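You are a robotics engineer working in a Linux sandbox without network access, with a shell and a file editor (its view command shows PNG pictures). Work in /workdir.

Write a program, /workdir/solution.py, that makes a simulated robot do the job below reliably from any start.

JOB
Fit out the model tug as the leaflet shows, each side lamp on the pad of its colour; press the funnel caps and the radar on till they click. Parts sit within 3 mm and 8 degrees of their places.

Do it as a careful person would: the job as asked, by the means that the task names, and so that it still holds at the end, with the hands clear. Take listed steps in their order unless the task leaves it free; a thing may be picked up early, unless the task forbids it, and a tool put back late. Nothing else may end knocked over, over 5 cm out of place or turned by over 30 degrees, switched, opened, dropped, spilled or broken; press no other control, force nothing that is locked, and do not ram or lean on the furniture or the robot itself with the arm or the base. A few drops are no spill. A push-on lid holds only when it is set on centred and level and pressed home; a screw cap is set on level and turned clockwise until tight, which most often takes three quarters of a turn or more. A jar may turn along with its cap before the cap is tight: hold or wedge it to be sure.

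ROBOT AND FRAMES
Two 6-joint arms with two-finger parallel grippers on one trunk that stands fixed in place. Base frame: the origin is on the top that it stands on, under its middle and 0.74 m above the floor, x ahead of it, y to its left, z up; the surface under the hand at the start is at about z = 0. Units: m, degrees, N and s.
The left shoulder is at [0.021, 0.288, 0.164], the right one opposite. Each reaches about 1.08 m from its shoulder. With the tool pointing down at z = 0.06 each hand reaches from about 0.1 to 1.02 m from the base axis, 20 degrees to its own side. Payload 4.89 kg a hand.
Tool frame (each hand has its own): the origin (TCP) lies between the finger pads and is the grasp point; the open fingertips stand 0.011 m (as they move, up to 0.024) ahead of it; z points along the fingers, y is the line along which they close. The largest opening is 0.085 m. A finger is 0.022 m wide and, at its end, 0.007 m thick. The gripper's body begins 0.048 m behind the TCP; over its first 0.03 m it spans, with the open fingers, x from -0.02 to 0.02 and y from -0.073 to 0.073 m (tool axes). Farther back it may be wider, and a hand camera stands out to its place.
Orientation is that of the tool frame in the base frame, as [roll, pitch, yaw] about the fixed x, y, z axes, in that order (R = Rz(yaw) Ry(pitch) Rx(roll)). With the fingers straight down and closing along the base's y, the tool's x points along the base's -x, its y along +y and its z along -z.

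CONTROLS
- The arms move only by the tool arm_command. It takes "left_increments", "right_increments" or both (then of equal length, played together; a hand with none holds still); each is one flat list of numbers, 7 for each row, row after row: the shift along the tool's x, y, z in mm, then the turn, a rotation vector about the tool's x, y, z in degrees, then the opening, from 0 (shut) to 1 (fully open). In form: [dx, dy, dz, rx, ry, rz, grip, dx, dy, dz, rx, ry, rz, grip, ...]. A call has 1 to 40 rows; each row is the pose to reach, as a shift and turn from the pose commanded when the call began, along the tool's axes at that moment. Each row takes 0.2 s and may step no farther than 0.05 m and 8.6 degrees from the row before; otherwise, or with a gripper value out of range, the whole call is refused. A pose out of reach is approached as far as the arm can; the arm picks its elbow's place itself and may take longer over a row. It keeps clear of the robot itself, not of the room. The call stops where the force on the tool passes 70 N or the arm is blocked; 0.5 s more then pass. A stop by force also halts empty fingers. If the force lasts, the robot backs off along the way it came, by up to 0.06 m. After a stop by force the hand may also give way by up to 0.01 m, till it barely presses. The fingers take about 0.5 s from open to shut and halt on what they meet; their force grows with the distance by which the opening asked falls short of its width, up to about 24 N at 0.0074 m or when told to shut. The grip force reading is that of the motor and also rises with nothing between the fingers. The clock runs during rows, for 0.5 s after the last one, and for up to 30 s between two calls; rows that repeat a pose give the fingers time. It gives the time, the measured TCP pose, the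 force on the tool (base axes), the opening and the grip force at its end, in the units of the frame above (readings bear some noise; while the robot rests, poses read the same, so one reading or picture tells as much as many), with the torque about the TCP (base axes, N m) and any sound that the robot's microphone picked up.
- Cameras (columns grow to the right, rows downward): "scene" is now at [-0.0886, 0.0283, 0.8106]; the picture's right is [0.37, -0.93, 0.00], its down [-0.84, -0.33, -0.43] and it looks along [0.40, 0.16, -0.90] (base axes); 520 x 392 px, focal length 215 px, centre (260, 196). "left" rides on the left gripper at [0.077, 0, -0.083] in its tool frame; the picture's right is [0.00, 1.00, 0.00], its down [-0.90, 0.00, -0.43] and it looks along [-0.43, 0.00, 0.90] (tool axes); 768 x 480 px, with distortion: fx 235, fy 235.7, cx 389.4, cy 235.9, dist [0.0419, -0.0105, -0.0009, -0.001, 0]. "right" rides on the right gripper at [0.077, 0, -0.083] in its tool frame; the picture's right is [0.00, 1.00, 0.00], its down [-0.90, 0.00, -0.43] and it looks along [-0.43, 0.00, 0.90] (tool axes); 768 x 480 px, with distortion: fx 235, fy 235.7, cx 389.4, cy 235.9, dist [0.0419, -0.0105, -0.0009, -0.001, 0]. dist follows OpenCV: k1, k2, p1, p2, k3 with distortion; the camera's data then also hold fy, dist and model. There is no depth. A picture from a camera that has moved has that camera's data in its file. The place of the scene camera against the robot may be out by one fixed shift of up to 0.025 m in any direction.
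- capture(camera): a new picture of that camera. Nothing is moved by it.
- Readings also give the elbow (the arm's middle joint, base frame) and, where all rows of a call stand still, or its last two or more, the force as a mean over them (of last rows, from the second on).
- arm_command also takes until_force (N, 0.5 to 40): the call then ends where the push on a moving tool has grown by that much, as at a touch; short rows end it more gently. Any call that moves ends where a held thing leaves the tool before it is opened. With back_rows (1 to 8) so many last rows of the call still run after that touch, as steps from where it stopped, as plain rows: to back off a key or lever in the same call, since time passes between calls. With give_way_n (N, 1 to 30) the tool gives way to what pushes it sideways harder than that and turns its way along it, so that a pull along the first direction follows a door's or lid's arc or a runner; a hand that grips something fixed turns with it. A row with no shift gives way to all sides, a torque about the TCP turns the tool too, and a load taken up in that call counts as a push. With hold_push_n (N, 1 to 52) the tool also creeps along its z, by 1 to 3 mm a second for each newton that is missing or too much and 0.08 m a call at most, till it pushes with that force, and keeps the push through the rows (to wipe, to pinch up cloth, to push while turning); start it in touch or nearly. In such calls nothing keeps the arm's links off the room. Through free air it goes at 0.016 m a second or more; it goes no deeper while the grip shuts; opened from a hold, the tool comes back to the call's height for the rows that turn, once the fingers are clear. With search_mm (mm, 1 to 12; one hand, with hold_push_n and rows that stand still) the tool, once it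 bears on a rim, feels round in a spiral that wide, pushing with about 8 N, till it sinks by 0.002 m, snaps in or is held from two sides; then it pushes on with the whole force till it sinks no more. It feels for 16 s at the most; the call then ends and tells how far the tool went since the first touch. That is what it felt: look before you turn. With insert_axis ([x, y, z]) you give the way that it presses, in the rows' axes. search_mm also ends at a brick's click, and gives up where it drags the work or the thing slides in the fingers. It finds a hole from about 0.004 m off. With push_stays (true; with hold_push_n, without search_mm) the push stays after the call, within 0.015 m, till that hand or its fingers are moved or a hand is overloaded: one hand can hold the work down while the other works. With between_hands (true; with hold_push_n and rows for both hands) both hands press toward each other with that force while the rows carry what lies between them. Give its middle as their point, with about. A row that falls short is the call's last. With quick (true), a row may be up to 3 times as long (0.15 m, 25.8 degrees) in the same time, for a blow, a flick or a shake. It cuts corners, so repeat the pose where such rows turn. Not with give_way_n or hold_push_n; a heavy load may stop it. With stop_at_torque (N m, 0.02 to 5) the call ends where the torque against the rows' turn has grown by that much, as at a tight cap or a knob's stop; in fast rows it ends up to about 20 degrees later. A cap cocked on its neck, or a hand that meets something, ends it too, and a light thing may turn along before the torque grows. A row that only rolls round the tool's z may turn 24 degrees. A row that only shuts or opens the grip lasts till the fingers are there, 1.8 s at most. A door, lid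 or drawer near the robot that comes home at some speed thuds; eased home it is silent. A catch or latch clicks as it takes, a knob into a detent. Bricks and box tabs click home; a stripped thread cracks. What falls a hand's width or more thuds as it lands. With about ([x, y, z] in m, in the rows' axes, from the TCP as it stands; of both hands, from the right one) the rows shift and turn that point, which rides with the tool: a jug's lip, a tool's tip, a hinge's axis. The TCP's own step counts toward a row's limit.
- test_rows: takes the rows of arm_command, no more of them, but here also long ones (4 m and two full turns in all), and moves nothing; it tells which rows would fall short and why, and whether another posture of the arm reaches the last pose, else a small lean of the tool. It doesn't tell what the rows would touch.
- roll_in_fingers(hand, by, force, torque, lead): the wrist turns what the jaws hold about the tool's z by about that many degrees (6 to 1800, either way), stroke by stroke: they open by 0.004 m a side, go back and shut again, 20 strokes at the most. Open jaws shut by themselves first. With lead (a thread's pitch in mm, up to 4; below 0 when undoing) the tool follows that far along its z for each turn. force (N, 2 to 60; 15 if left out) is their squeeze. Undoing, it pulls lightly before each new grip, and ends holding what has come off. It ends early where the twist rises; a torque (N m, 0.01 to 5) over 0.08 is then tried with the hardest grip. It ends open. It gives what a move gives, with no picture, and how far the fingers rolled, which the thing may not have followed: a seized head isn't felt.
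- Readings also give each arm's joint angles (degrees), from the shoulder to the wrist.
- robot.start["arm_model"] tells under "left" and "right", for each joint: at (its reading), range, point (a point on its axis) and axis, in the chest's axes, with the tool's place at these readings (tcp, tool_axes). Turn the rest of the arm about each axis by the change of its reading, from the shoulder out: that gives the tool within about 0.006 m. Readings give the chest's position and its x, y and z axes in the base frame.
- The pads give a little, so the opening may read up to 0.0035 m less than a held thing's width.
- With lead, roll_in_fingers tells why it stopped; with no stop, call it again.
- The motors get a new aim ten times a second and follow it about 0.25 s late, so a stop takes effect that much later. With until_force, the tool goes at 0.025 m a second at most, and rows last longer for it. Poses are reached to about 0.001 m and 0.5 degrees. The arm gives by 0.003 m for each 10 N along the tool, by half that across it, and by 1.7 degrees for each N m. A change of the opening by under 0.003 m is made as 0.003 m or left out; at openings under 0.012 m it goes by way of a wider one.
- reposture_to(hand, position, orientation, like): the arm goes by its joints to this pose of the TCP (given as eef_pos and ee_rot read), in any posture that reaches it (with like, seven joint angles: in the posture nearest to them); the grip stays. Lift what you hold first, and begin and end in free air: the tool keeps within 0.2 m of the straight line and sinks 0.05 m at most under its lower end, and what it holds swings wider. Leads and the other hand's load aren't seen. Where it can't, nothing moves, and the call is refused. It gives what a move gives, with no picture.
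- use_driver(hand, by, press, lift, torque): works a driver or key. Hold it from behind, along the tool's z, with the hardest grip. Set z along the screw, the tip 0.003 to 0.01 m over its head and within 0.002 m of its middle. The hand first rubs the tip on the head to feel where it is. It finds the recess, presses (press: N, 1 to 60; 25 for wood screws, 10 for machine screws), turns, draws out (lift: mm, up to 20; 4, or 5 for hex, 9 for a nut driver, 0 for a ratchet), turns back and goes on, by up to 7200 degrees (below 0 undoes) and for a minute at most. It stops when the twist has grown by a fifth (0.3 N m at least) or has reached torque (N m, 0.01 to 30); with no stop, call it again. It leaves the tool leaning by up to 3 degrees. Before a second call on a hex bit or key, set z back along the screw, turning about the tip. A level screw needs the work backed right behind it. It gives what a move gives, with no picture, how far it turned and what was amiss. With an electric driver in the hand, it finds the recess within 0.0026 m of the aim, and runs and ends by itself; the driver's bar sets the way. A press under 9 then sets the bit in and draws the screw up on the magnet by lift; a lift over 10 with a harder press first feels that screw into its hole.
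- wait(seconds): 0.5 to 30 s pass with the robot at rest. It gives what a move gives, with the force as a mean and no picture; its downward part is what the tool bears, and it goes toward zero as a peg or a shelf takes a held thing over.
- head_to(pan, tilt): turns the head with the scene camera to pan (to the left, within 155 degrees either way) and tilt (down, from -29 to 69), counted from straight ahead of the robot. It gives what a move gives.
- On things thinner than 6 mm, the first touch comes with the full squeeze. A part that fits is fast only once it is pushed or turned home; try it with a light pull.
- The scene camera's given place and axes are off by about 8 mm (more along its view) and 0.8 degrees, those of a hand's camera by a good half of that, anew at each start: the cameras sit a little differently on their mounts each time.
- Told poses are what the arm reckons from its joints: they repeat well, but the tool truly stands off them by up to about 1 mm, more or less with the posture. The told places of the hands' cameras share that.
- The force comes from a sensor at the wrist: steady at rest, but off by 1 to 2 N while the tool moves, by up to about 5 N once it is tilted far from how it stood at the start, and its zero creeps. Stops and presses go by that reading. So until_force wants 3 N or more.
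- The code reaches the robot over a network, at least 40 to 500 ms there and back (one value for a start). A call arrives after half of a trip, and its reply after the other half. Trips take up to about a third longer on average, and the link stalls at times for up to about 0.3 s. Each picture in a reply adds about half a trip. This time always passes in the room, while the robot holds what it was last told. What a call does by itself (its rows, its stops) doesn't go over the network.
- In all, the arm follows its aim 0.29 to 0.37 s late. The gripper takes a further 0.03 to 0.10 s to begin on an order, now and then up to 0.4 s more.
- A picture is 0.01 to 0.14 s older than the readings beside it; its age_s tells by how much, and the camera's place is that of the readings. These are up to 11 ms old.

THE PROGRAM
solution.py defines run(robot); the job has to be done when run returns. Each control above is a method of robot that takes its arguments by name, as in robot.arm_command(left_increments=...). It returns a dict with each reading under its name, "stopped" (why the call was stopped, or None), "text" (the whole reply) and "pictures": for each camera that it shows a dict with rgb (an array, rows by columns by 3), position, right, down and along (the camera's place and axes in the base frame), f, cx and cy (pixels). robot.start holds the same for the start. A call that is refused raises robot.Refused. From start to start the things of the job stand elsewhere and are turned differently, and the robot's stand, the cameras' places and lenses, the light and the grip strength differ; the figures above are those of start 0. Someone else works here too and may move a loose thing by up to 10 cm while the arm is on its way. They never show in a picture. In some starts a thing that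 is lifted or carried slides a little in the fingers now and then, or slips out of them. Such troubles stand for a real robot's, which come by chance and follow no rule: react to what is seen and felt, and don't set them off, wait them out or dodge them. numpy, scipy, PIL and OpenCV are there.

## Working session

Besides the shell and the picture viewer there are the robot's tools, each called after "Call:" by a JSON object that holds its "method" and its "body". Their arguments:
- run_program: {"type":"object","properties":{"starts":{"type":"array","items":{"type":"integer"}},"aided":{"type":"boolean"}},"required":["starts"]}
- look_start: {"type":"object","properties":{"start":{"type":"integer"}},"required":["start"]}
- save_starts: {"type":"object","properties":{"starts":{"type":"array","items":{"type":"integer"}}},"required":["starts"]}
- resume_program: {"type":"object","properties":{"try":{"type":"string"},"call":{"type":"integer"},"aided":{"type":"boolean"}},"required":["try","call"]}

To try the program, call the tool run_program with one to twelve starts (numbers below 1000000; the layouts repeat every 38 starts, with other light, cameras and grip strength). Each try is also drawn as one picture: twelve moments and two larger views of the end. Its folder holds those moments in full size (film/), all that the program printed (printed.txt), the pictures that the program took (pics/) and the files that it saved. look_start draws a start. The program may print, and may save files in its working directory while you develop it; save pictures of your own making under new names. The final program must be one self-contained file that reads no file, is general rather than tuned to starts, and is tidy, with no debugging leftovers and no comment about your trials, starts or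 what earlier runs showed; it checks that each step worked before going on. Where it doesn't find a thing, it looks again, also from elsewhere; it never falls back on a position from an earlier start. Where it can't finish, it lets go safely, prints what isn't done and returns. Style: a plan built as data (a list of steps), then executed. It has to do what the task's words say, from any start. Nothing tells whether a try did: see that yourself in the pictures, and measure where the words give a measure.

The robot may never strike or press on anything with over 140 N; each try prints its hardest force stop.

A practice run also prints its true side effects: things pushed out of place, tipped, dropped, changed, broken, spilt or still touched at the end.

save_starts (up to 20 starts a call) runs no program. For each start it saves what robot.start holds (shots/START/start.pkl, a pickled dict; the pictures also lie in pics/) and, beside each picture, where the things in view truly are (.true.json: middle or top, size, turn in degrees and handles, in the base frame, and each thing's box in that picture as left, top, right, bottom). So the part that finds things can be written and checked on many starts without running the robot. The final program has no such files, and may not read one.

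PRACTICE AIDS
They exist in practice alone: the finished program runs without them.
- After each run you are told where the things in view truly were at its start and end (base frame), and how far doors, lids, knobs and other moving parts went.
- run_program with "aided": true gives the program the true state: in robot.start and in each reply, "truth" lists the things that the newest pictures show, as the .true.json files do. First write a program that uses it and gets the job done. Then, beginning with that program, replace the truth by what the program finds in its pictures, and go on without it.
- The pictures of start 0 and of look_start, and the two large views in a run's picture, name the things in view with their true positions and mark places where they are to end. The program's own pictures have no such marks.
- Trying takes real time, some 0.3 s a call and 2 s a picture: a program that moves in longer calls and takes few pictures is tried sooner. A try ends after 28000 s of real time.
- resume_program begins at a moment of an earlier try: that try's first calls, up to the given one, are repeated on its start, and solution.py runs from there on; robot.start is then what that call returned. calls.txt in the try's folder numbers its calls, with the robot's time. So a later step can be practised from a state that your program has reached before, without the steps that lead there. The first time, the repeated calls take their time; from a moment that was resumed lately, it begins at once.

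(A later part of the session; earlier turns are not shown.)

Call:
{"method": "run_program", "body": {"starts": [363,326,327,328,329,330,331,332,333,334,335,336]}}

```text
start 363: the program ran to its end; ended at 1107 s after 585 calls; force stops 0; side effects: none; picture: runs/034_start363/film.png
truly, at the start (base frame, m): tug hull middle [0.258, 0.044, 0.046], turned -64.0 degrees; deckhouse middle [0.241, 0.405, 0.025], turned 102.0 degrees; wheelhouse middle [0.273, 0.292, 0.027], turned 93.0 degrees; funnel middle [0.205, -0.219, 0.032], turned -116.0 degrees; funnel middle [0.454, -0.36, 0.032], turned -87.0 degrees; wheelhouse roof middle [0.461, 0.365, 0.019], turned -53.0 degrees; mast middle [0.42, 0.015, 0.039], turned 73.0 degrees; searchlight middle [0.242, -0.355, 0.021], turned 169.0 degrees; red side lamp middle [0.457, -0.08, 0.018], turned -143.0 degrees; green side lamp middle [0.485, -0.257, 0.01], turned -159.0 degrees; towing winch middle [0.377, 0.41, 0.02], turned -97.0 degrees; work boat middle [0.459, 0.206, 0.017], turned 61.0 degrees; capstan middle [0.237, -0.316, 0.021], turned 7.0 degrees; bollard middle [0.458, 0.047, 0.018], turned -123.0 degrees; bollard middle [0.451, -0.293, 0.018], turned 143.0 degrees; bollard middle [0.374, -0.184, 0.018], turned 36.0 degrees
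truly, at the end (base frame, m): tug hull middle [0.258, 0.044, 0.046], turned -64.0 degrees; deckhouse middle [0.268, 0.025, 0.093], turned -64.0 degrees; wheelhouse middle [0.281, -0.002, 0.121], turned -64.0 degrees; funnel middle [0.238, 0.053, 0.126], turned -82.0 degrees; funnel middle [0.265, 0.066, 0.126], turned -17.0 degrees; wheelhouse roof middle [0.282, -0.002, 0.143], turned -64.0 degrees; mast middle [0.273, 0.016, 0.175], turned 37.0 degrees; searchlight middle [0.29, -0.02, 0.157], turned -65.0 degrees; red side lamp middle [0.3, 0.008, 0.154], turned -64.0 degrees; green side lamp middle [0.262, -0.01, 0.154], turned 26.0 degrees; towing winch middle [0.229, 0.104, 0.09], turned -64.0 degrees; work boat middle [0.21, 0.145, 0.083], turned 116.0 degrees; capstan middle [0.319, -0.082, 0.087], turned -32.0 degrees; bollard middle [0.281, -0.064, 0.084], turned -127.0 degrees; bollard middle [0.214, 0.187, 0.084], turned -122.0 degrees; bollard middle [0.33, -0.041, 0.084], turned 63.0 degrees
The tug is fitted out.

start 326: the program ran to its end; ended at 1423 s after 720 calls; force stops 0; side effects: none; picture: runs/034_start326/film.png
truly, at the start (base frame, m): tug hull middle [0.215, 0.005, 0.046], turned -90.0 degrees; deckhouse middle [0.157, 0.246, 0.027], turned -170.0 degrees; wheelhouse middle [0.409, 0.256, 0.027], turned 147.0 degrees; funnel middle [0.104, -0.116, 0.024], turned 131.0 degrees; funnel middle [0.223, -0.242, 0.032], turned -160.0 degrees; wheelhouse roof middle [0.193, 0.365, 0.019], turned -145.0 degrees; mast middle [0.334, -0.09, 0.039], turned 138.0 degrees; red side lamp middle [0.334, 0.018, 0.018], turned -139.0 degrees; green side lamp middle [0.39, -0.182, 0.018], turned -172.0 degrees; towing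 winch middle [0.274, 0.401, 0.023], turned -156.0 degrees; work boat middle [0.411, 0.16, 0.017], turned -59.0 degrees; capstan middle [0.119, -0.287, 0.01], turned -66.0 degrees; bollard middle [0.389, -0.141, 0.018], turned 53.0 degrees; bollard middle [0.442, -0.188, 0.007], turned 88.0 degrees; radar middle [0.447, -0.294, 0.008], turned 110.0 degrees; tug leaflet middle [0.555, 0.005, 0.133], turned -90.0 degrees
truly, at the end (base frame, m): tug hull middle [0.215, 0.005, 0.046], turned -90.0 degrees; deckhouse middle [0.215, -0.017, 0.093], turned -90.0 degrees; funnel middle [0.2, 0.02, 0.126], turned 96.0 degrees; funnel middle [0.23, 0.02, 0.126], turned -144.0 degrees; wheelhouse roof middle [0.215, -0.048, 0.143], turned -90.0 degrees; mast middle [0.215, -0.028, 0.175], turned 155.0 degrees; searchlight middle [0.215, -0.068, 0.157], turned -91.0 degrees; red side lamp middle [0.236, -0.047, 0.154], turned -79.0 degrees; green side lamp middle [0.194, -0.046, 0.154], turned -131.0 degrees; towing winch middle [0.215, 0.071, 0.09], turned -90.0 degrees; work boat middle [0.215, 0.117, 0.083], turned -90.0 degrees; capstan middle [0.215, -0.135, 0.087], turned 35.0 degrees; bollard middle [0.242, -0.103, 0.084], turned -81.0 degrees; bollard middle [0.193, 0.153, 0.084], turned 72.0 degrees; bollard middle [0.237, 0.153, 0.084], turned -72.0 degrees; bollard middle [0.188, -0.103, 0.084], turned -95.0 degrees
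funnel cap: the funnel cap has shifted in the fingers
The tug is fitted out.

start 327: the program ran to its end; ended at 1723 s after 739 calls; force stops 0; side effects: none; picture: runs/034_start327/film.png
truly, at the start (base frame, m): tug hull middle [0.18, 0.07, 0.042], turned 91.0 degrees; deckhouse middle [0.208, 0.339, 0.027], turned -167.0 degrees; wheelhouse middle [0.45, 0.397, 0.027], turned 80.0 degrees; funnel middle [0.118, -0.152, 0.024], turned 156.0 degrees; funnel middle [0.343, -0.325, 0.032], turned 29.0 degrees; wheelhouse roof middle [0.376, 0.189, 0.019], turned -20.0 degrees; mast middle [0.474, -0.302, 0.039], turned -70.0 degrees; red side lamp middle [0.472, -0.169, 0.018], turned -33.0 degrees; green side lamp middle [0.321, -0.236, 0.018], turned -113.0 degrees; towing winch middle [0.362, 0.457, 0.021], turned -95.0 degrees; work boat middle [0.38, 0.301, 0.017], turned 143.0 degrees; capstan middle [0.273, -0.087, 0.021], turned -170.0 degrees; bollard middle [0.368, -0.01, 0.018], turned -85.0 degrees; bollard middle [0.492, -0.208, 0.01], turned 21.0 degrees; bollard middle [0.465, -0.264, 0.018], turned 139.0 degrees; bollard middle [0.493, -0.029, 0.007], turned -119.0 degrees
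truly, at the end (base frame, m): tug hull middle [0.18, 0.07, 0.042], turned 91.0 degrees; deckhouse middle [0.208, 0.339, 0.027], turned -167.0 degrees; wheelhouse middle [0.45, 0.397, 0.027], turned 80.0 degrees; funnel middle [0.118, -0.152, 0.024], turned 156.0 degrees; funnel middle [0.343, -0.325, 0.032], turned 29.0 degrees; wheelhouse roof middle [0.376, 0.189, 0.019], turned -20.0 degrees; mast middle [0.474, -0.302, 0.039], turned -70.0 degrees; searchlight middle [0.277, -0.019, 0.021], turned -161.0 degrees; towing winch middle [0.354, 0.055, 0.022], turned -90.0 degrees; work boat middle [0.177, -0.042, 0.08], turned 91.0 degrees; capstan middle [0.173, 0.21, 0.083], turned -104.0 degrees; bollard middle [0.146, 0.177, 0.077], turned -47.0 degrees; bollard middle [0.199, -0.078, 0.083], turned 59.0 degrees; bollard middle [0.155, -0.078, 0.078], turned -101.0 degrees; bollard middle [0.2, 0.178, 0.084], turned -57.0 degrees; funnel cap middle [0.216, -0.326, 0.016], turned 165.0 degrees
bollard: the part slipped out of the fingers
winch: the part slipped out of the fingers
winch: the part slipped out of the fingers
winch: the part slipped out of the fingers
winch: the winch lies otherwise than it seemed
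winch: the winch lies otherwise than it seemed
winch: the winch lies otherwise than it seemed
winch: the winch lies otherwise than it seemed
winch: the winch lies otherwise than it seemed
winch: the winch lies otherwise than it seemed
Not done: winch, deckhouse, funnel, funnel, wheelhouse, funnel cap, funnel cap, roof, searchlight, green lamp, red lamp, mast, radar

start 328: the program ran to its end; ended at 1025 s after 492 calls; force stops 0; side effects: none; picture: runs/034_start328/film.png
truly, at the start (base frame, m): tug hull middle [0.265, -0.045, 0.046], turned -90.0 degrees; deckhouse middle [0.192, 0.337, 0.026], turned -64.0 degrees; wheelhouse middle [0.413, 0.225, 0.027], turned 74.0 degrees; funnel middle [0.05, -0.103, 0.024], turned 31.0 degrees; funnel middle [0.238, -0.359, 0.032], turned 104.0 degrees; wheelhouse roof middle [0.413, 0.094, 0.019], turned 114.0 degrees; mast middle [0.447, -0.007, 0.039], turned -48.0 degrees; searchlight middle [0.408, -0.447, 0.013], turned 55.0 degrees; red side lamp middle [0.495, -0.303, 0.01], turned -4.0 degrees; green side lamp middle [0.434, -0.128, 0.018], turned -157.0 degrees; towing winch middle [0.455, 0.353, 0.022], turned 176.0 degrees; work boat middle [0.295, 0.174, 0.017], turned -137.0 degrees; capstan middle [0.281, -0.279, 0.021], turned 140.0 degrees; bollard middle [0.506, -0.406, 0.01], turned 58.0 degrees; bollard middle [0.505, -0.355, 0.01], turned -90.0 degrees; bollard middle [0.395, -0.186, 0.018], turned 6.0 degrees
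truly, at the end (base frame, m): tug hull middle [0.265, -0.045, 0.046], turned -90.0 degrees; deckhouse middle [0.265, -0.067, 0.093], turned -90.0 degrees; wheelhouse middle [0.265, -0.096, 0.121], turned -90.0 degrees; funnel middle [0.251, -0.029, 0.126], turned -18.0 degrees; funnel middle [0.28, -0.029, 0.126], turned 149.0 degrees; wheelhouse roof middle [0.265, -0.097, 0.143], turned -90.0 degrees; mast middle [0.266, -0.077, 0.175], turned 15.0 degrees; searchlight middle [0.265, -0.117, 0.157], turned -90.0 degrees; red side lamp middle [0.286, -0.096, 0.154], turned 8.0 degrees; green side lamp middle [0.244, -0.096, 0.154], turned 161.0 degrees; towing winch middle [0.265, 0.021, 0.09], turned 91.0 degrees; work boat middle [0.265, 0.067, 0.083], turned 90.0 degrees; capstan middle [0.265, -0.185, 0.087], turned 154.0 degrees; bollard middle [0.287, 0.103, 0.084], turned 139.0 degrees; bollard middle [0.243, 0.103, 0.084], turned -17.0 degrees; bollard middle [0.292, -0.153, 0.084], turned 23.0 degrees
The tug is fitted out.

start 329: the program ran to its end; ended at 1190 s after 634 calls; force stops 0; side effects: none; picture: runs/034_start329/film.png
truly, at the start (base frame, m): tug hull middle [0.268, 0.041, 0.046], turned -89.0 degrees; deckhouse middle [0.219, 0.443, 0.025], turned 131.0 degrees; wheelhouse middle [0.349, 0.441, 0.025], turned 16.0 degrees; funnel middle [0.164, -0.002, 0.024], turned 89.0 degrees; funnel middle [0.203, -0.269, 0.032], turned 119.0 degrees; wheelhouse roof middle [0.406, 0.22, 0.019], turned 40.0 degrees; mast middle [0.44, 0.078, 0.039], turned -122.0 degrees; searchlight middle [0.225, -0.344, 0.021], turned 71.0 degrees; red side lamp middle [0.387, 0.089, 0.018], turned 46.0 degrees; green side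 lamp middle [0.469, -0.202, 0.018], turned -37.0 degrees; towing winch middle [0.415, 0.146, 0.024], turned 91.0 degrees; work boat middle [0.427, 0.343, 0.017], turned 67.0 degrees; capstan middle [0.284, -0.226, 0.021], turned -32.0 degrees; bollard middle [0.444, -0.154, 0.018], turned -172.0 degrees; bollard middle [0.349, -0.15, 0.018], turned -137.0 degrees; bollard middle [0.332, -0.198, 0.018], turned 99.0 degrees
truly, at the end (base frame, m): tug hull middle [0.268, 0.041, 0.046], turned -89.0 degrees; deckhouse middle [0.268, 0.018, 0.093], turned -89.0 degrees; wheelhouse middle [0.268, -0.011, 0.121], turned -89.0 degrees; funnel middle [0.252, 0.056, 0.126], turned 73.0 degrees; funnel middle [0.282, 0.056, 0.126], turned 150.0 degrees; wheelhouse roof middle [0.269, -0.012, 0.143], turned -89.0 degrees; mast middle [0.269, 0.008, 0.175], turned 172.0 degrees; searchlight middle [0.269, -0.032, 0.157], turned -90.0 degrees; red side lamp middle [0.29, -0.01, 0.154], turned 95.0 degrees; green side lamp middle [0.248, -0.011, 0.154], turned 5.0 degrees; towing winch middle [0.267, 0.106, 0.09], turned 91.0 degrees; work boat middle [0.266, 0.153, 0.083], turned 91.0 degrees; capstan middle [0.269, -0.099, 0.087], turned -23.0 degrees; bollard middle [0.296, -0.067, 0.084], turned -161.0 degrees; bollard middle [0.242, -0.068, 0.084], turned -108.0 degrees; bollard middle [0.243, 0.188, 0.084], turned 139.0 degrees
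capstan: the capstan has shifted in the fingers
funnel: the part slipped out of the fingers
The tug is fitted out.

start 330: the program ran to its end; ended at 1470 s after 686 calls; force stops 0; side effects: none; picture: runs/034_start330/film.png
truly, at the start (base frame, m): tug hull middle [0.272, 0.05, 0.046], turned -91.0 degrees; deckhouse middle [0.198, 0.381, 0.025], turned -99.0 degrees; wheelhouse middle [0.454, 0.167, 0.027], turned 78.0 degrees; funnel middle [0.156, -0.053, 0.024], turned -59.0 degrees; funnel middle [0.256, -0.147, 0.032], turned 170.0 degrees; wheelhouse roof middle [0.439, 0.344, 0.019], turned 76.0 degrees; mast middle [0.514, -0.24, 0.009], turned 96.0 degrees; searchlight middle [0.334, -0.33, 0.021], turned -179.0 degrees; red side lamp middle [0.468, -0.198, 0.018], turned -57.0 degrees; green side lamp middle [0.423, -0.22, 0.018], turned 23.0 degrees; towing winch middle [0.36, 0.364, 0.024], turned 109.0 degrees; work boat middle [0.403, 0.256, 0.017], turned 165.0 degrees; capstan middle [0.388, -0.34, 0.021], turned -3.0 degrees; bollard middle [0.473, -0.097, 0.018], turned -143.0 degrees; bollard middle [0.415, -0.05, 0.018], turned -155.0 degrees; bollard middle [0.35, -0.131, 0.018], turned 44.0 degrees
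truly, at the end (base frame, m): tug hull middle [0.272, 0.05, 0.046], turned -91.0 degrees; deckhouse middle [0.272, 0.028, 0.093], turned -91.0 degrees; wheelhouse middle [0.272, -0.001, 0.121], turned -91.0 degrees; funnel middle [0.257, 0.066, 0.126], turned -101.0 degrees; funnel middle [0.287, 0.066, 0.126], turned 146.0 degrees; wheelhouse roof middle [0.272, -0.002, 0.143], turned -91.0 degrees; mast middle [0.272, 0.018, 0.175], turned -62.0 degrees; searchlight middle [0.272, -0.022, 0.157], turned -91.0 degrees; red side lamp middle [0.293, -0.001, 0.154], turned -4.0 degrees; green side lamp middle [0.251, 0.0, 0.154], turned 52.0 degrees; towing winch middle [0.273, 0.116, 0.09], turned 89.0 degrees; work boat middle [0.274, 0.162, 0.083], turned 89.0 degrees; capstan middle [0.27, -0.09, 0.087], turned 23.0 degrees; bollard middle [0.297, -0.059, 0.084], turned -123.0 degrees; bollard middle [0.244, -0.058, 0.084], turned -145.0 degrees; bollard middle [0.296, 0.198, 0.084], turned 82.0 degrees
bollard: the bollard does not show where it was
wheelhouse: the part slipped out of the fingers
The funnel cap does not sit as it should.
The tug is fitted out.

start 331: the program ran to its end; ended at 1437 s after 605 calls; force stops 0; side effects: none; picture: runs/034_start331/film.png
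truly, at the start (base frame, m): tug hull middle [0.265, 0.005, 0.046], turned -90.0 degrees; deckhouse middle [0.228, 0.359, 0.027], turned -124.0 degrees; wheelhouse middle [0.341, 0.393, 0.027], turned 51.0 degrees; funnel middle [0.113, -0.078, 0.024], turned -71.0 degrees; funnel middle [0.422, -0.381, 0.032], turned -73.0 degrees; wheelhouse roof middle [0.381, 0.19, 0.019], turned 123.0 degrees; mast middle [0.359, 0.072, 0.039], turned 93.0 degrees; red side lamp middle [0.436, -0.105, 0.018], turned -46.0 degrees; green side lamp middle [0.449, -0.14, 0.018], turned 153.0 degrees; towing winch middle [0.211, 0.203, 0.024], turned 91.0 degrees; work boat middle [0.472, 0.272, 0.017], turned 103.0 degrees; bollard middle [0.423, 0.017, 0.018], turned 161.0 degrees; bollard middle [0.345, -0.037, 0.018], turned -59.0 degrees; bollard middle [0.486, -0.246, 0.01], turned -87.0 degrees; bollard middle [0.404, 0.085, 0.018], turned 170.0 degrees; funnel cap middle [0.271, -0.201, 0.016], turned -49.0 degrees
truly, at the end (base frame, m): tug hull middle [0.265, 0.005, 0.046], turned -90.0 degrees; deckhouse middle [0.265, -0.017, 0.093], turned -90.0 degrees; funnel middle [0.25, 0.021, 0.126], turned -136.0 degrees; funnel middle [0.28, 0.021, 0.126], turned -15.0 degrees; wheelhouse roof middle [0.265, -0.047, 0.143], turned -90.0 degrees; mast middle [0.265, -0.027, 0.175], turned 154.0 degrees; searchlight middle [0.265, -0.067, 0.157], turned -91.0 degrees; red side lamp middle [0.286, -0.046, 0.154], turned 5.0 degrees; green side lamp middle [0.244, -0.046, 0.154], turned 180.0 degrees; towing winch middle [0.265, 0.071, 0.09], turned 90.0 degrees; work boat middle [0.265, 0.117, 0.083], turned 90.0 degrees; capstan middle [0.265, -0.135, 0.087], turned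 112.0 degrees; bollard middle [0.292, -0.103, 0.084], turned 148.0 degrees; bollard middle [0.243, 0.153, 0.084], turned 34.0 degrees; bollard middle [0.287, 0.153, 0.084], turned -50.0 degrees; bollard middle [0.238, -0.103, 0.084], turned 166.0 degrees
The tug is fitted out.

start 332: the program ran to its end; ended at 1203 s after 580 calls; force stops 0; side effects: none; picture: runs/034_start332/film.png
truly, at the start (base frame, m): tug hull middle [0.22, -0.069, 0.046], turned -86.0 degrees; deckhouse middle [0.18, 0.296, 0.025], turned -108.0 degrees; wheelhouse middle [0.34, 0.069, 0.027], turned -61.0 degrees; funnel middle [0.227, -0.277, 0.032], turned -90.0 degrees; funnel middle [0.239, -0.418, 0.032], turned -5.0 degrees; wheelhouse roof middle [0.344, 0.195, 0.019], turned 138.0 degrees; mast middle [0.467, -0.081, 0.039], turned 140.0 degrees; searchlight middle [0.318, -0.451, 0.007], turned 179.0 degrees; red side lamp middle [0.376, -0.186, 0.018], turned -173.0 degrees; green side lamp middle [0.311, -0.164, 0.018], turned 143.0 degrees; towing winch middle [0.451, 0.19, 0.024], turned 88.0 degrees; work boat middle [0.446, 0.119, 0.017], turned -87.0 degrees; bollard middle [0.337, -0.102, 0.018], turned -136.0 degrees; bollard middle [0.296, -0.381, 0.018], turned -53.0 degrees; bollard middle [0.433, -0.233, 0.018], turned -154.0 degrees; bollard middle [0.497, -0.384, 0.01], turned 78.0 degrees
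truly, at the end (base frame, m): tug hull middle [0.217, -0.069, 0.046], turned -87.0 degrees; deckhouse middle [0.216, -0.091, 0.093], turned -87.0 degrees; funnel middle [0.197, -0.053, 0.125], turned -165.0 degrees; funnel middle [0.227, -0.052, 0.126], turned -30.0 degrees; wheelhouse roof middle [0.214, -0.121, 0.143], turned -87.0 degrees; mast middle [0.212, -0.1, 0.176], turned 127.0 degrees; searchlight middle [0.215, -0.14, 0.158], turned -86.0 degrees; red side lamp middle [0.234, -0.118, 0.155], turned -172.0 degrees; green side lamp middle [0.193, -0.12, 0.154], turned -21.0 degrees; towing winch middle [0.211, -0.003, 0.089], turned 93.0 degrees; work boat middle [0.209, 0.043, 0.082], turned -87.0 degrees; capstan middle [0.222, -0.209, 0.088], turned 166.0 degrees; bollard middle [0.194, -0.179, 0.084], turned -132.0 degrees; bollard middle [0.185, 0.077, 0.082], turned 48.0 degrees; bollard middle [0.248, -0.176, 0.086], turned -125.0 degrees; bollard middle [0.228, 0.08, 0.083], turned 158.0 degrees
The tug is fitted out.

start 333: the program ran to its end; ended at 1268 s after 585 calls; force stops 0; side effects: none; picture: runs/034_start333/film.png
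truly, at the start (base frame, m): tug hull middle [0.265, 0.055, 0.046], turned -90.0 degrees; deckhouse middle [0.191, 0.321, 0.026], turned 59.0 degrees; wheelhouse middle [0.342, 0.346, 0.027], turned -115.0 degrees; funnel middle [0.409, -0.318, 0.032], turned -101.0 degrees; wheelhouse roof middle [0.441, 0.215, 0.019], turned 163.0 degrees; mast middle [0.404, 0.081, 0.039], turned -43.0 degrees; red side lamp middle [0.395, -0.035, 0.018], turned -8.0 degrees; green side lamp middle [0.389, 0.036, 0.018], turned 152.0 degrees; towing winch middle [0.34, 0.431, 0.024], turned -15.0 degrees; work boat middle [0.451, 0.308, 0.017], turned 132.0 degrees; capstan middle [0.184, -0.188, 0.013], turned -146.0 degrees; bollard middle [0.445, -0.296, 0.018], turned 105.0 degrees; bollard middle [0.45, -0.103, 0.018], turned -1.0 degrees; bollard middle [0.469, -0.224, 0.018], turned 71.0 degrees; bollard middle [0.472, -0.152, 0.018], turned 49.0 degrees; funnel cap middle [0.263, -0.193, 0.016], turned -61.0 degrees
truly, at the end (base frame, m): tug hull middle [0.265, 0.055, 0.046], turned -90.0 degrees; deckhouse middle [0.265, 0.033, 0.093], turned -90.0 degrees; wheelhouse middle [0.266, 0.003, 0.121], turned -90.0 degrees; funnel middle [0.251, 0.071, 0.126], turned -91.0 degrees; funnel middle [0.281, 0.071, 0.126], turned -54.0 degrees; wheelhouse roof middle [0.266, 0.002, 0.143], turned -90.0 degrees; mast middle [0.266, 0.022, 0.175], turned -71.0 degrees; searchlight middle [0.266, -0.018, 0.157], turned -89.0 degrees; red side lamp middle [0.287, 0.003, 0.154], turned 60.0 degrees; green side lamp middle [0.245, 0.003, 0.154], turned -143.0 degrees; towing winch middle [0.265, 0.121, 0.09], turned -91.0 degrees; work boat middle [0.265, 0.167, 0.083],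 turned 90.0 degrees; capstan middle [0.265, -0.085, 0.087], turned -152.0 degrees; bollard middle [0.287, 0.203, 0.084], turned 145.0 degrees; bollard middle [0.238, -0.053, 0.084], turned 24.0 degrees; bollard middle [0.243, 0.203, 0.084], turned 129.0 degrees
The tug is fitted out.

start 334: the program ran to its end; ended at 1270 s after 578 calls; force stops 0; side effects: none; picture: runs/034_start334/film.png
truly, at the start (base frame, m): tug hull middle [0.212, 0.13, 0.044], turned 172.0 degrees; deckhouse middle [0.246, 0.289, 0.027], turned 154.0 degrees; wheelhouse middle [0.197, 0.461, 0.024], turned 30.0 degrees; funnel middle [0.077, -0.083, 0.024], turned -179.0 degrees; funnel middle [0.219, -0.036, 0.032], turned 15.0 degrees; wheelhouse roof middle [0.297, 0.418, 0.019], turned 112.0 degrees; mast middle [0.275, -0.114, 0.039], turned -17.0 degrees; searchlight middle [0.368, -0.333, 0.021], turned 129.0 degrees; red side lamp middle [0.305, -0.044, 0.018], turned 142.0 degrees; green side lamp middle [0.405, 0.002, 0.018], turned -63.0 degrees; towing winch middle [0.42, 0.431, 0.024], turned -176.0 degrees; work boat middle [0.406, 0.282, 0.017], turned 157.0 degrees; capstan middle [0.202, -0.324, 0.021], turned 38.0 degrees; bollard middle [0.305, -0.254, 0.018], turned -113.0 degrees; bollard middle [0.256, -0.252, 0.018], turned 135.0 degrees; bollard middle [0.353, -0.143, 0.018], turned 7.0 degrees
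truly, at the end (base frame, m): tug hull middle [0.212, 0.13, 0.044], turned 172.0 degrees; deckhouse middle [0.19, 0.133, 0.091], turned 172.0 degrees; wheelhouse middle [0.161, 0.138, 0.119], turned 172.0 degrees; funnel middle [0.226, 0.113, 0.125], turned -157.0 degrees; funnel middle [0.23, 0.142, 0.125], turned 37.0 degrees; wheelhouse roof middle [0.16, 0.138, 0.141], turned 172.0 degrees; mast middle [0.179, 0.135, 0.174], turned -66.0 degrees; searchlight middle [0.14, 0.141, 0.155], turned 171.0 degrees; red side lamp middle [0.158, 0.117, 0.152], turned -167.0 degrees; green side lamp middle [0.164, 0.159, 0.152], turned -33.0 degrees; towing winch middle [0.277, 0.121, 0.09], turned 172.0 degrees; work boat middle [0.323, 0.114, 0.083], turned 172.0 degrees; capstan middle [0.073, 0.15, 0.084], turned 9.0 degrees; bollard middle [0.355, 0.087, 0.084], turned -69.0 degrees; bollard middle [0.362, 0.131, 0.085], turned 143.0 degrees; bollard middle [0.101, 0.118, 0.082], turned 55.0 degrees
wheelhouse: the arm fell short
wheelhouse: the arm fell short
The tug is fitted out.

start 335: the program ran to its end; ended at 1067 s after 548 calls; force stops 0; side effects: none; picture: runs/034_start335/film.png
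truly, at the start (base frame, m): tug hull middle [0.227, 0.069, 0.044], turned 131.0 degrees; deckhouse middle [0.244, 0.311, 0.027], turned 9.0 degrees; wheelhouse middle [0.43, 0.46, 0.024], turned 106.0 degrees; funnel middle [0.103, -0.174, 0.024], turned 3.0 degrees; funnel middle [0.196, -0.273, 0.032], turned 151.0 degrees; wheelhouse roof middle [0.447, 0.338, 0.019], turned 69.0 degrees; mast middle [0.504, -0.21, 0.031], turned 23.0 degrees; red side lamp middle [0.409, -0.079, 0.018], turned -125.0 degrees; green side lamp middle [0.461, -0.239, 0.018], turned 47.0 degrees; towing winch middle [0.417, 0.213, 0.024], turned 32.0 degrees; work boat middle [0.225, 0.456, 0.013], turned -92.0 degrees; bollard middle [0.431, -0.14, 0.018], turned 149.0 degrees; bollard middle [0.501, -0.3, 0.01], turned 156.0 degrees; bollard middle [0.446, -0.295, 0.018], turned -173.0 degrees; bollard middle [0.331, -0.126, 0.018], turned -176.0 degrees; funnel cap middle [0.415, -0.343, 0.013], turned 72.0 degrees
truly, at the end (base frame, m): tug hull middle [0.227, 0.069, 0.044], turned 131.0 degrees; deckhouse middle [0.211, 0.086, 0.091], turned 130.0 degrees; funnel middle [0.246, 0.067, 0.125], turned -22.0 degrees; funnel middle [0.223, 0.047, 0.125], turned 119.0 degrees; wheelhouse roof middle [0.191, 0.109, 0.14], turned 131.0 degrees; mast middle [0.203, 0.094, 0.174], turned 144.0 degrees; searchlight middle [0.177, 0.123, 0.155], turned 131.0 degrees; red side lamp middle [0.175, 0.094, 0.152], turned -78.0 degrees; green side lamp middle [0.206, 0.122, 0.152], turned 62.0 degrees; towing winch middle [0.268, 0.019, 0.09], turned 131.0 degrees; work boat middle [0.298, -0.016, 0.084], turned 130.0 degrees; capstan middle [0.135, 0.176, 0.083], turned 123.0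 degrees; bollard middle [0.135, 0.133, 0.08], turned -162.0 degrees; bollard middle [0.305, -0.058, 0.085], turned -169.0 degrees; bollard middle [0.338, -0.029, 0.086], turned -138.0 degrees; bollard middle [0.176, 0.168, 0.082], turned -166.0 degrees
work boat: the fingers did not close on the work boat as they should
The tug is fitted out.

start 336: the program ran to its end; ended at 1256 s after 635 calls; force stops 0; side effects: none; picture: runs/034_start336/film.png
truly, at the start (base frame, m): tug hull middle [0.265, 0.055, 0.046], turned -90.0 degrees; deckhouse middle [0.226, 0.306, 0.027], turned 138.0 degrees; wheelhouse middle [0.386, 0.451, 0.026], turned -82.0 degrees; funnel middle [0.227, -0.177, 0.032], turned -90.0 degrees; funnel middle [0.254, -0.256, 0.032], turned 7.0 degrees; wheelhouse roof middle [0.357, 0.315, 0.019], turned 98.0 degrees; mast middle [0.505, -0.232, 0.031], turned 36.0 degrees; searchlight middle [0.29, -0.343, 0.013], turned 162.0 degrees; red side lamp middle [0.343, 0.021, 0.018], turned 126.0 degrees; green side lamp middle [0.32, -0.217, 0.018], turned 103.0 degrees; towing winch middle [0.429, 0.246, 0.024], turned -91.0 degrees; work boat middle [0.457, 0.371, 0.017], turned 39.0 degrees; capstan middle [0.343, -0.351, 0.01], turned 29.0 degrees; bollard middle [0.494, -0.002, 0.007], turned -90.0 degrees; bollard middle [0.486, -0.042, 0.007], turned -102.0 degrees; bollard middle [0.354, -0.235, 0.018], turned 47.0 degrees
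truly, at the end (base frame, m): tug hull middle [0.265, 0.055, 0.046], turned -90.0 degrees; deckhouse middle [0.265, 0.033, 0.093], turned -90.0 degrees; wheelhouse middle [0.265, 0.004, 0.121], turned -90.0 degrees; funnel middle [0.28, 0.071, 0.126], turned -79.0 degrees; funnel middle [0.25, 0.071, 0.126], turned 61.0 degrees; wheelhouse roof middle [0.265, 0.004, 0.143], turned -90.0 degrees; mast middle [0.265, 0.024, 0.175], turned -11.0 degrees; searchlight middle [0.265, -0.016, 0.157], turned -91.0 degrees; red side lamp middle [0.286, 0.005, 0.154], turned 138.0 degrees; green side lamp middle [0.244, 0.005, 0.154], turned 137.0 degrees; towing winch middle [0.265, 0.121, 0.09], turned -89.0 degrees; work boat middle [0.265, 0.167, 0.083], turned 90.0 degrees; capstan middle [0.265, -0.085, 0.087], turned -109.0 degrees; bollard middle [0.292, -0.053, 0.084], turned 150.0 degrees; bollard middle [0.238, -0.053, 0.084], turned -41.0 degrees; bollard middle [0.287, 0.203, 0.084], turned 102.0 degrees
wheelhouse: the wheelhouse does not show where it was
The tug is fitted out.
```

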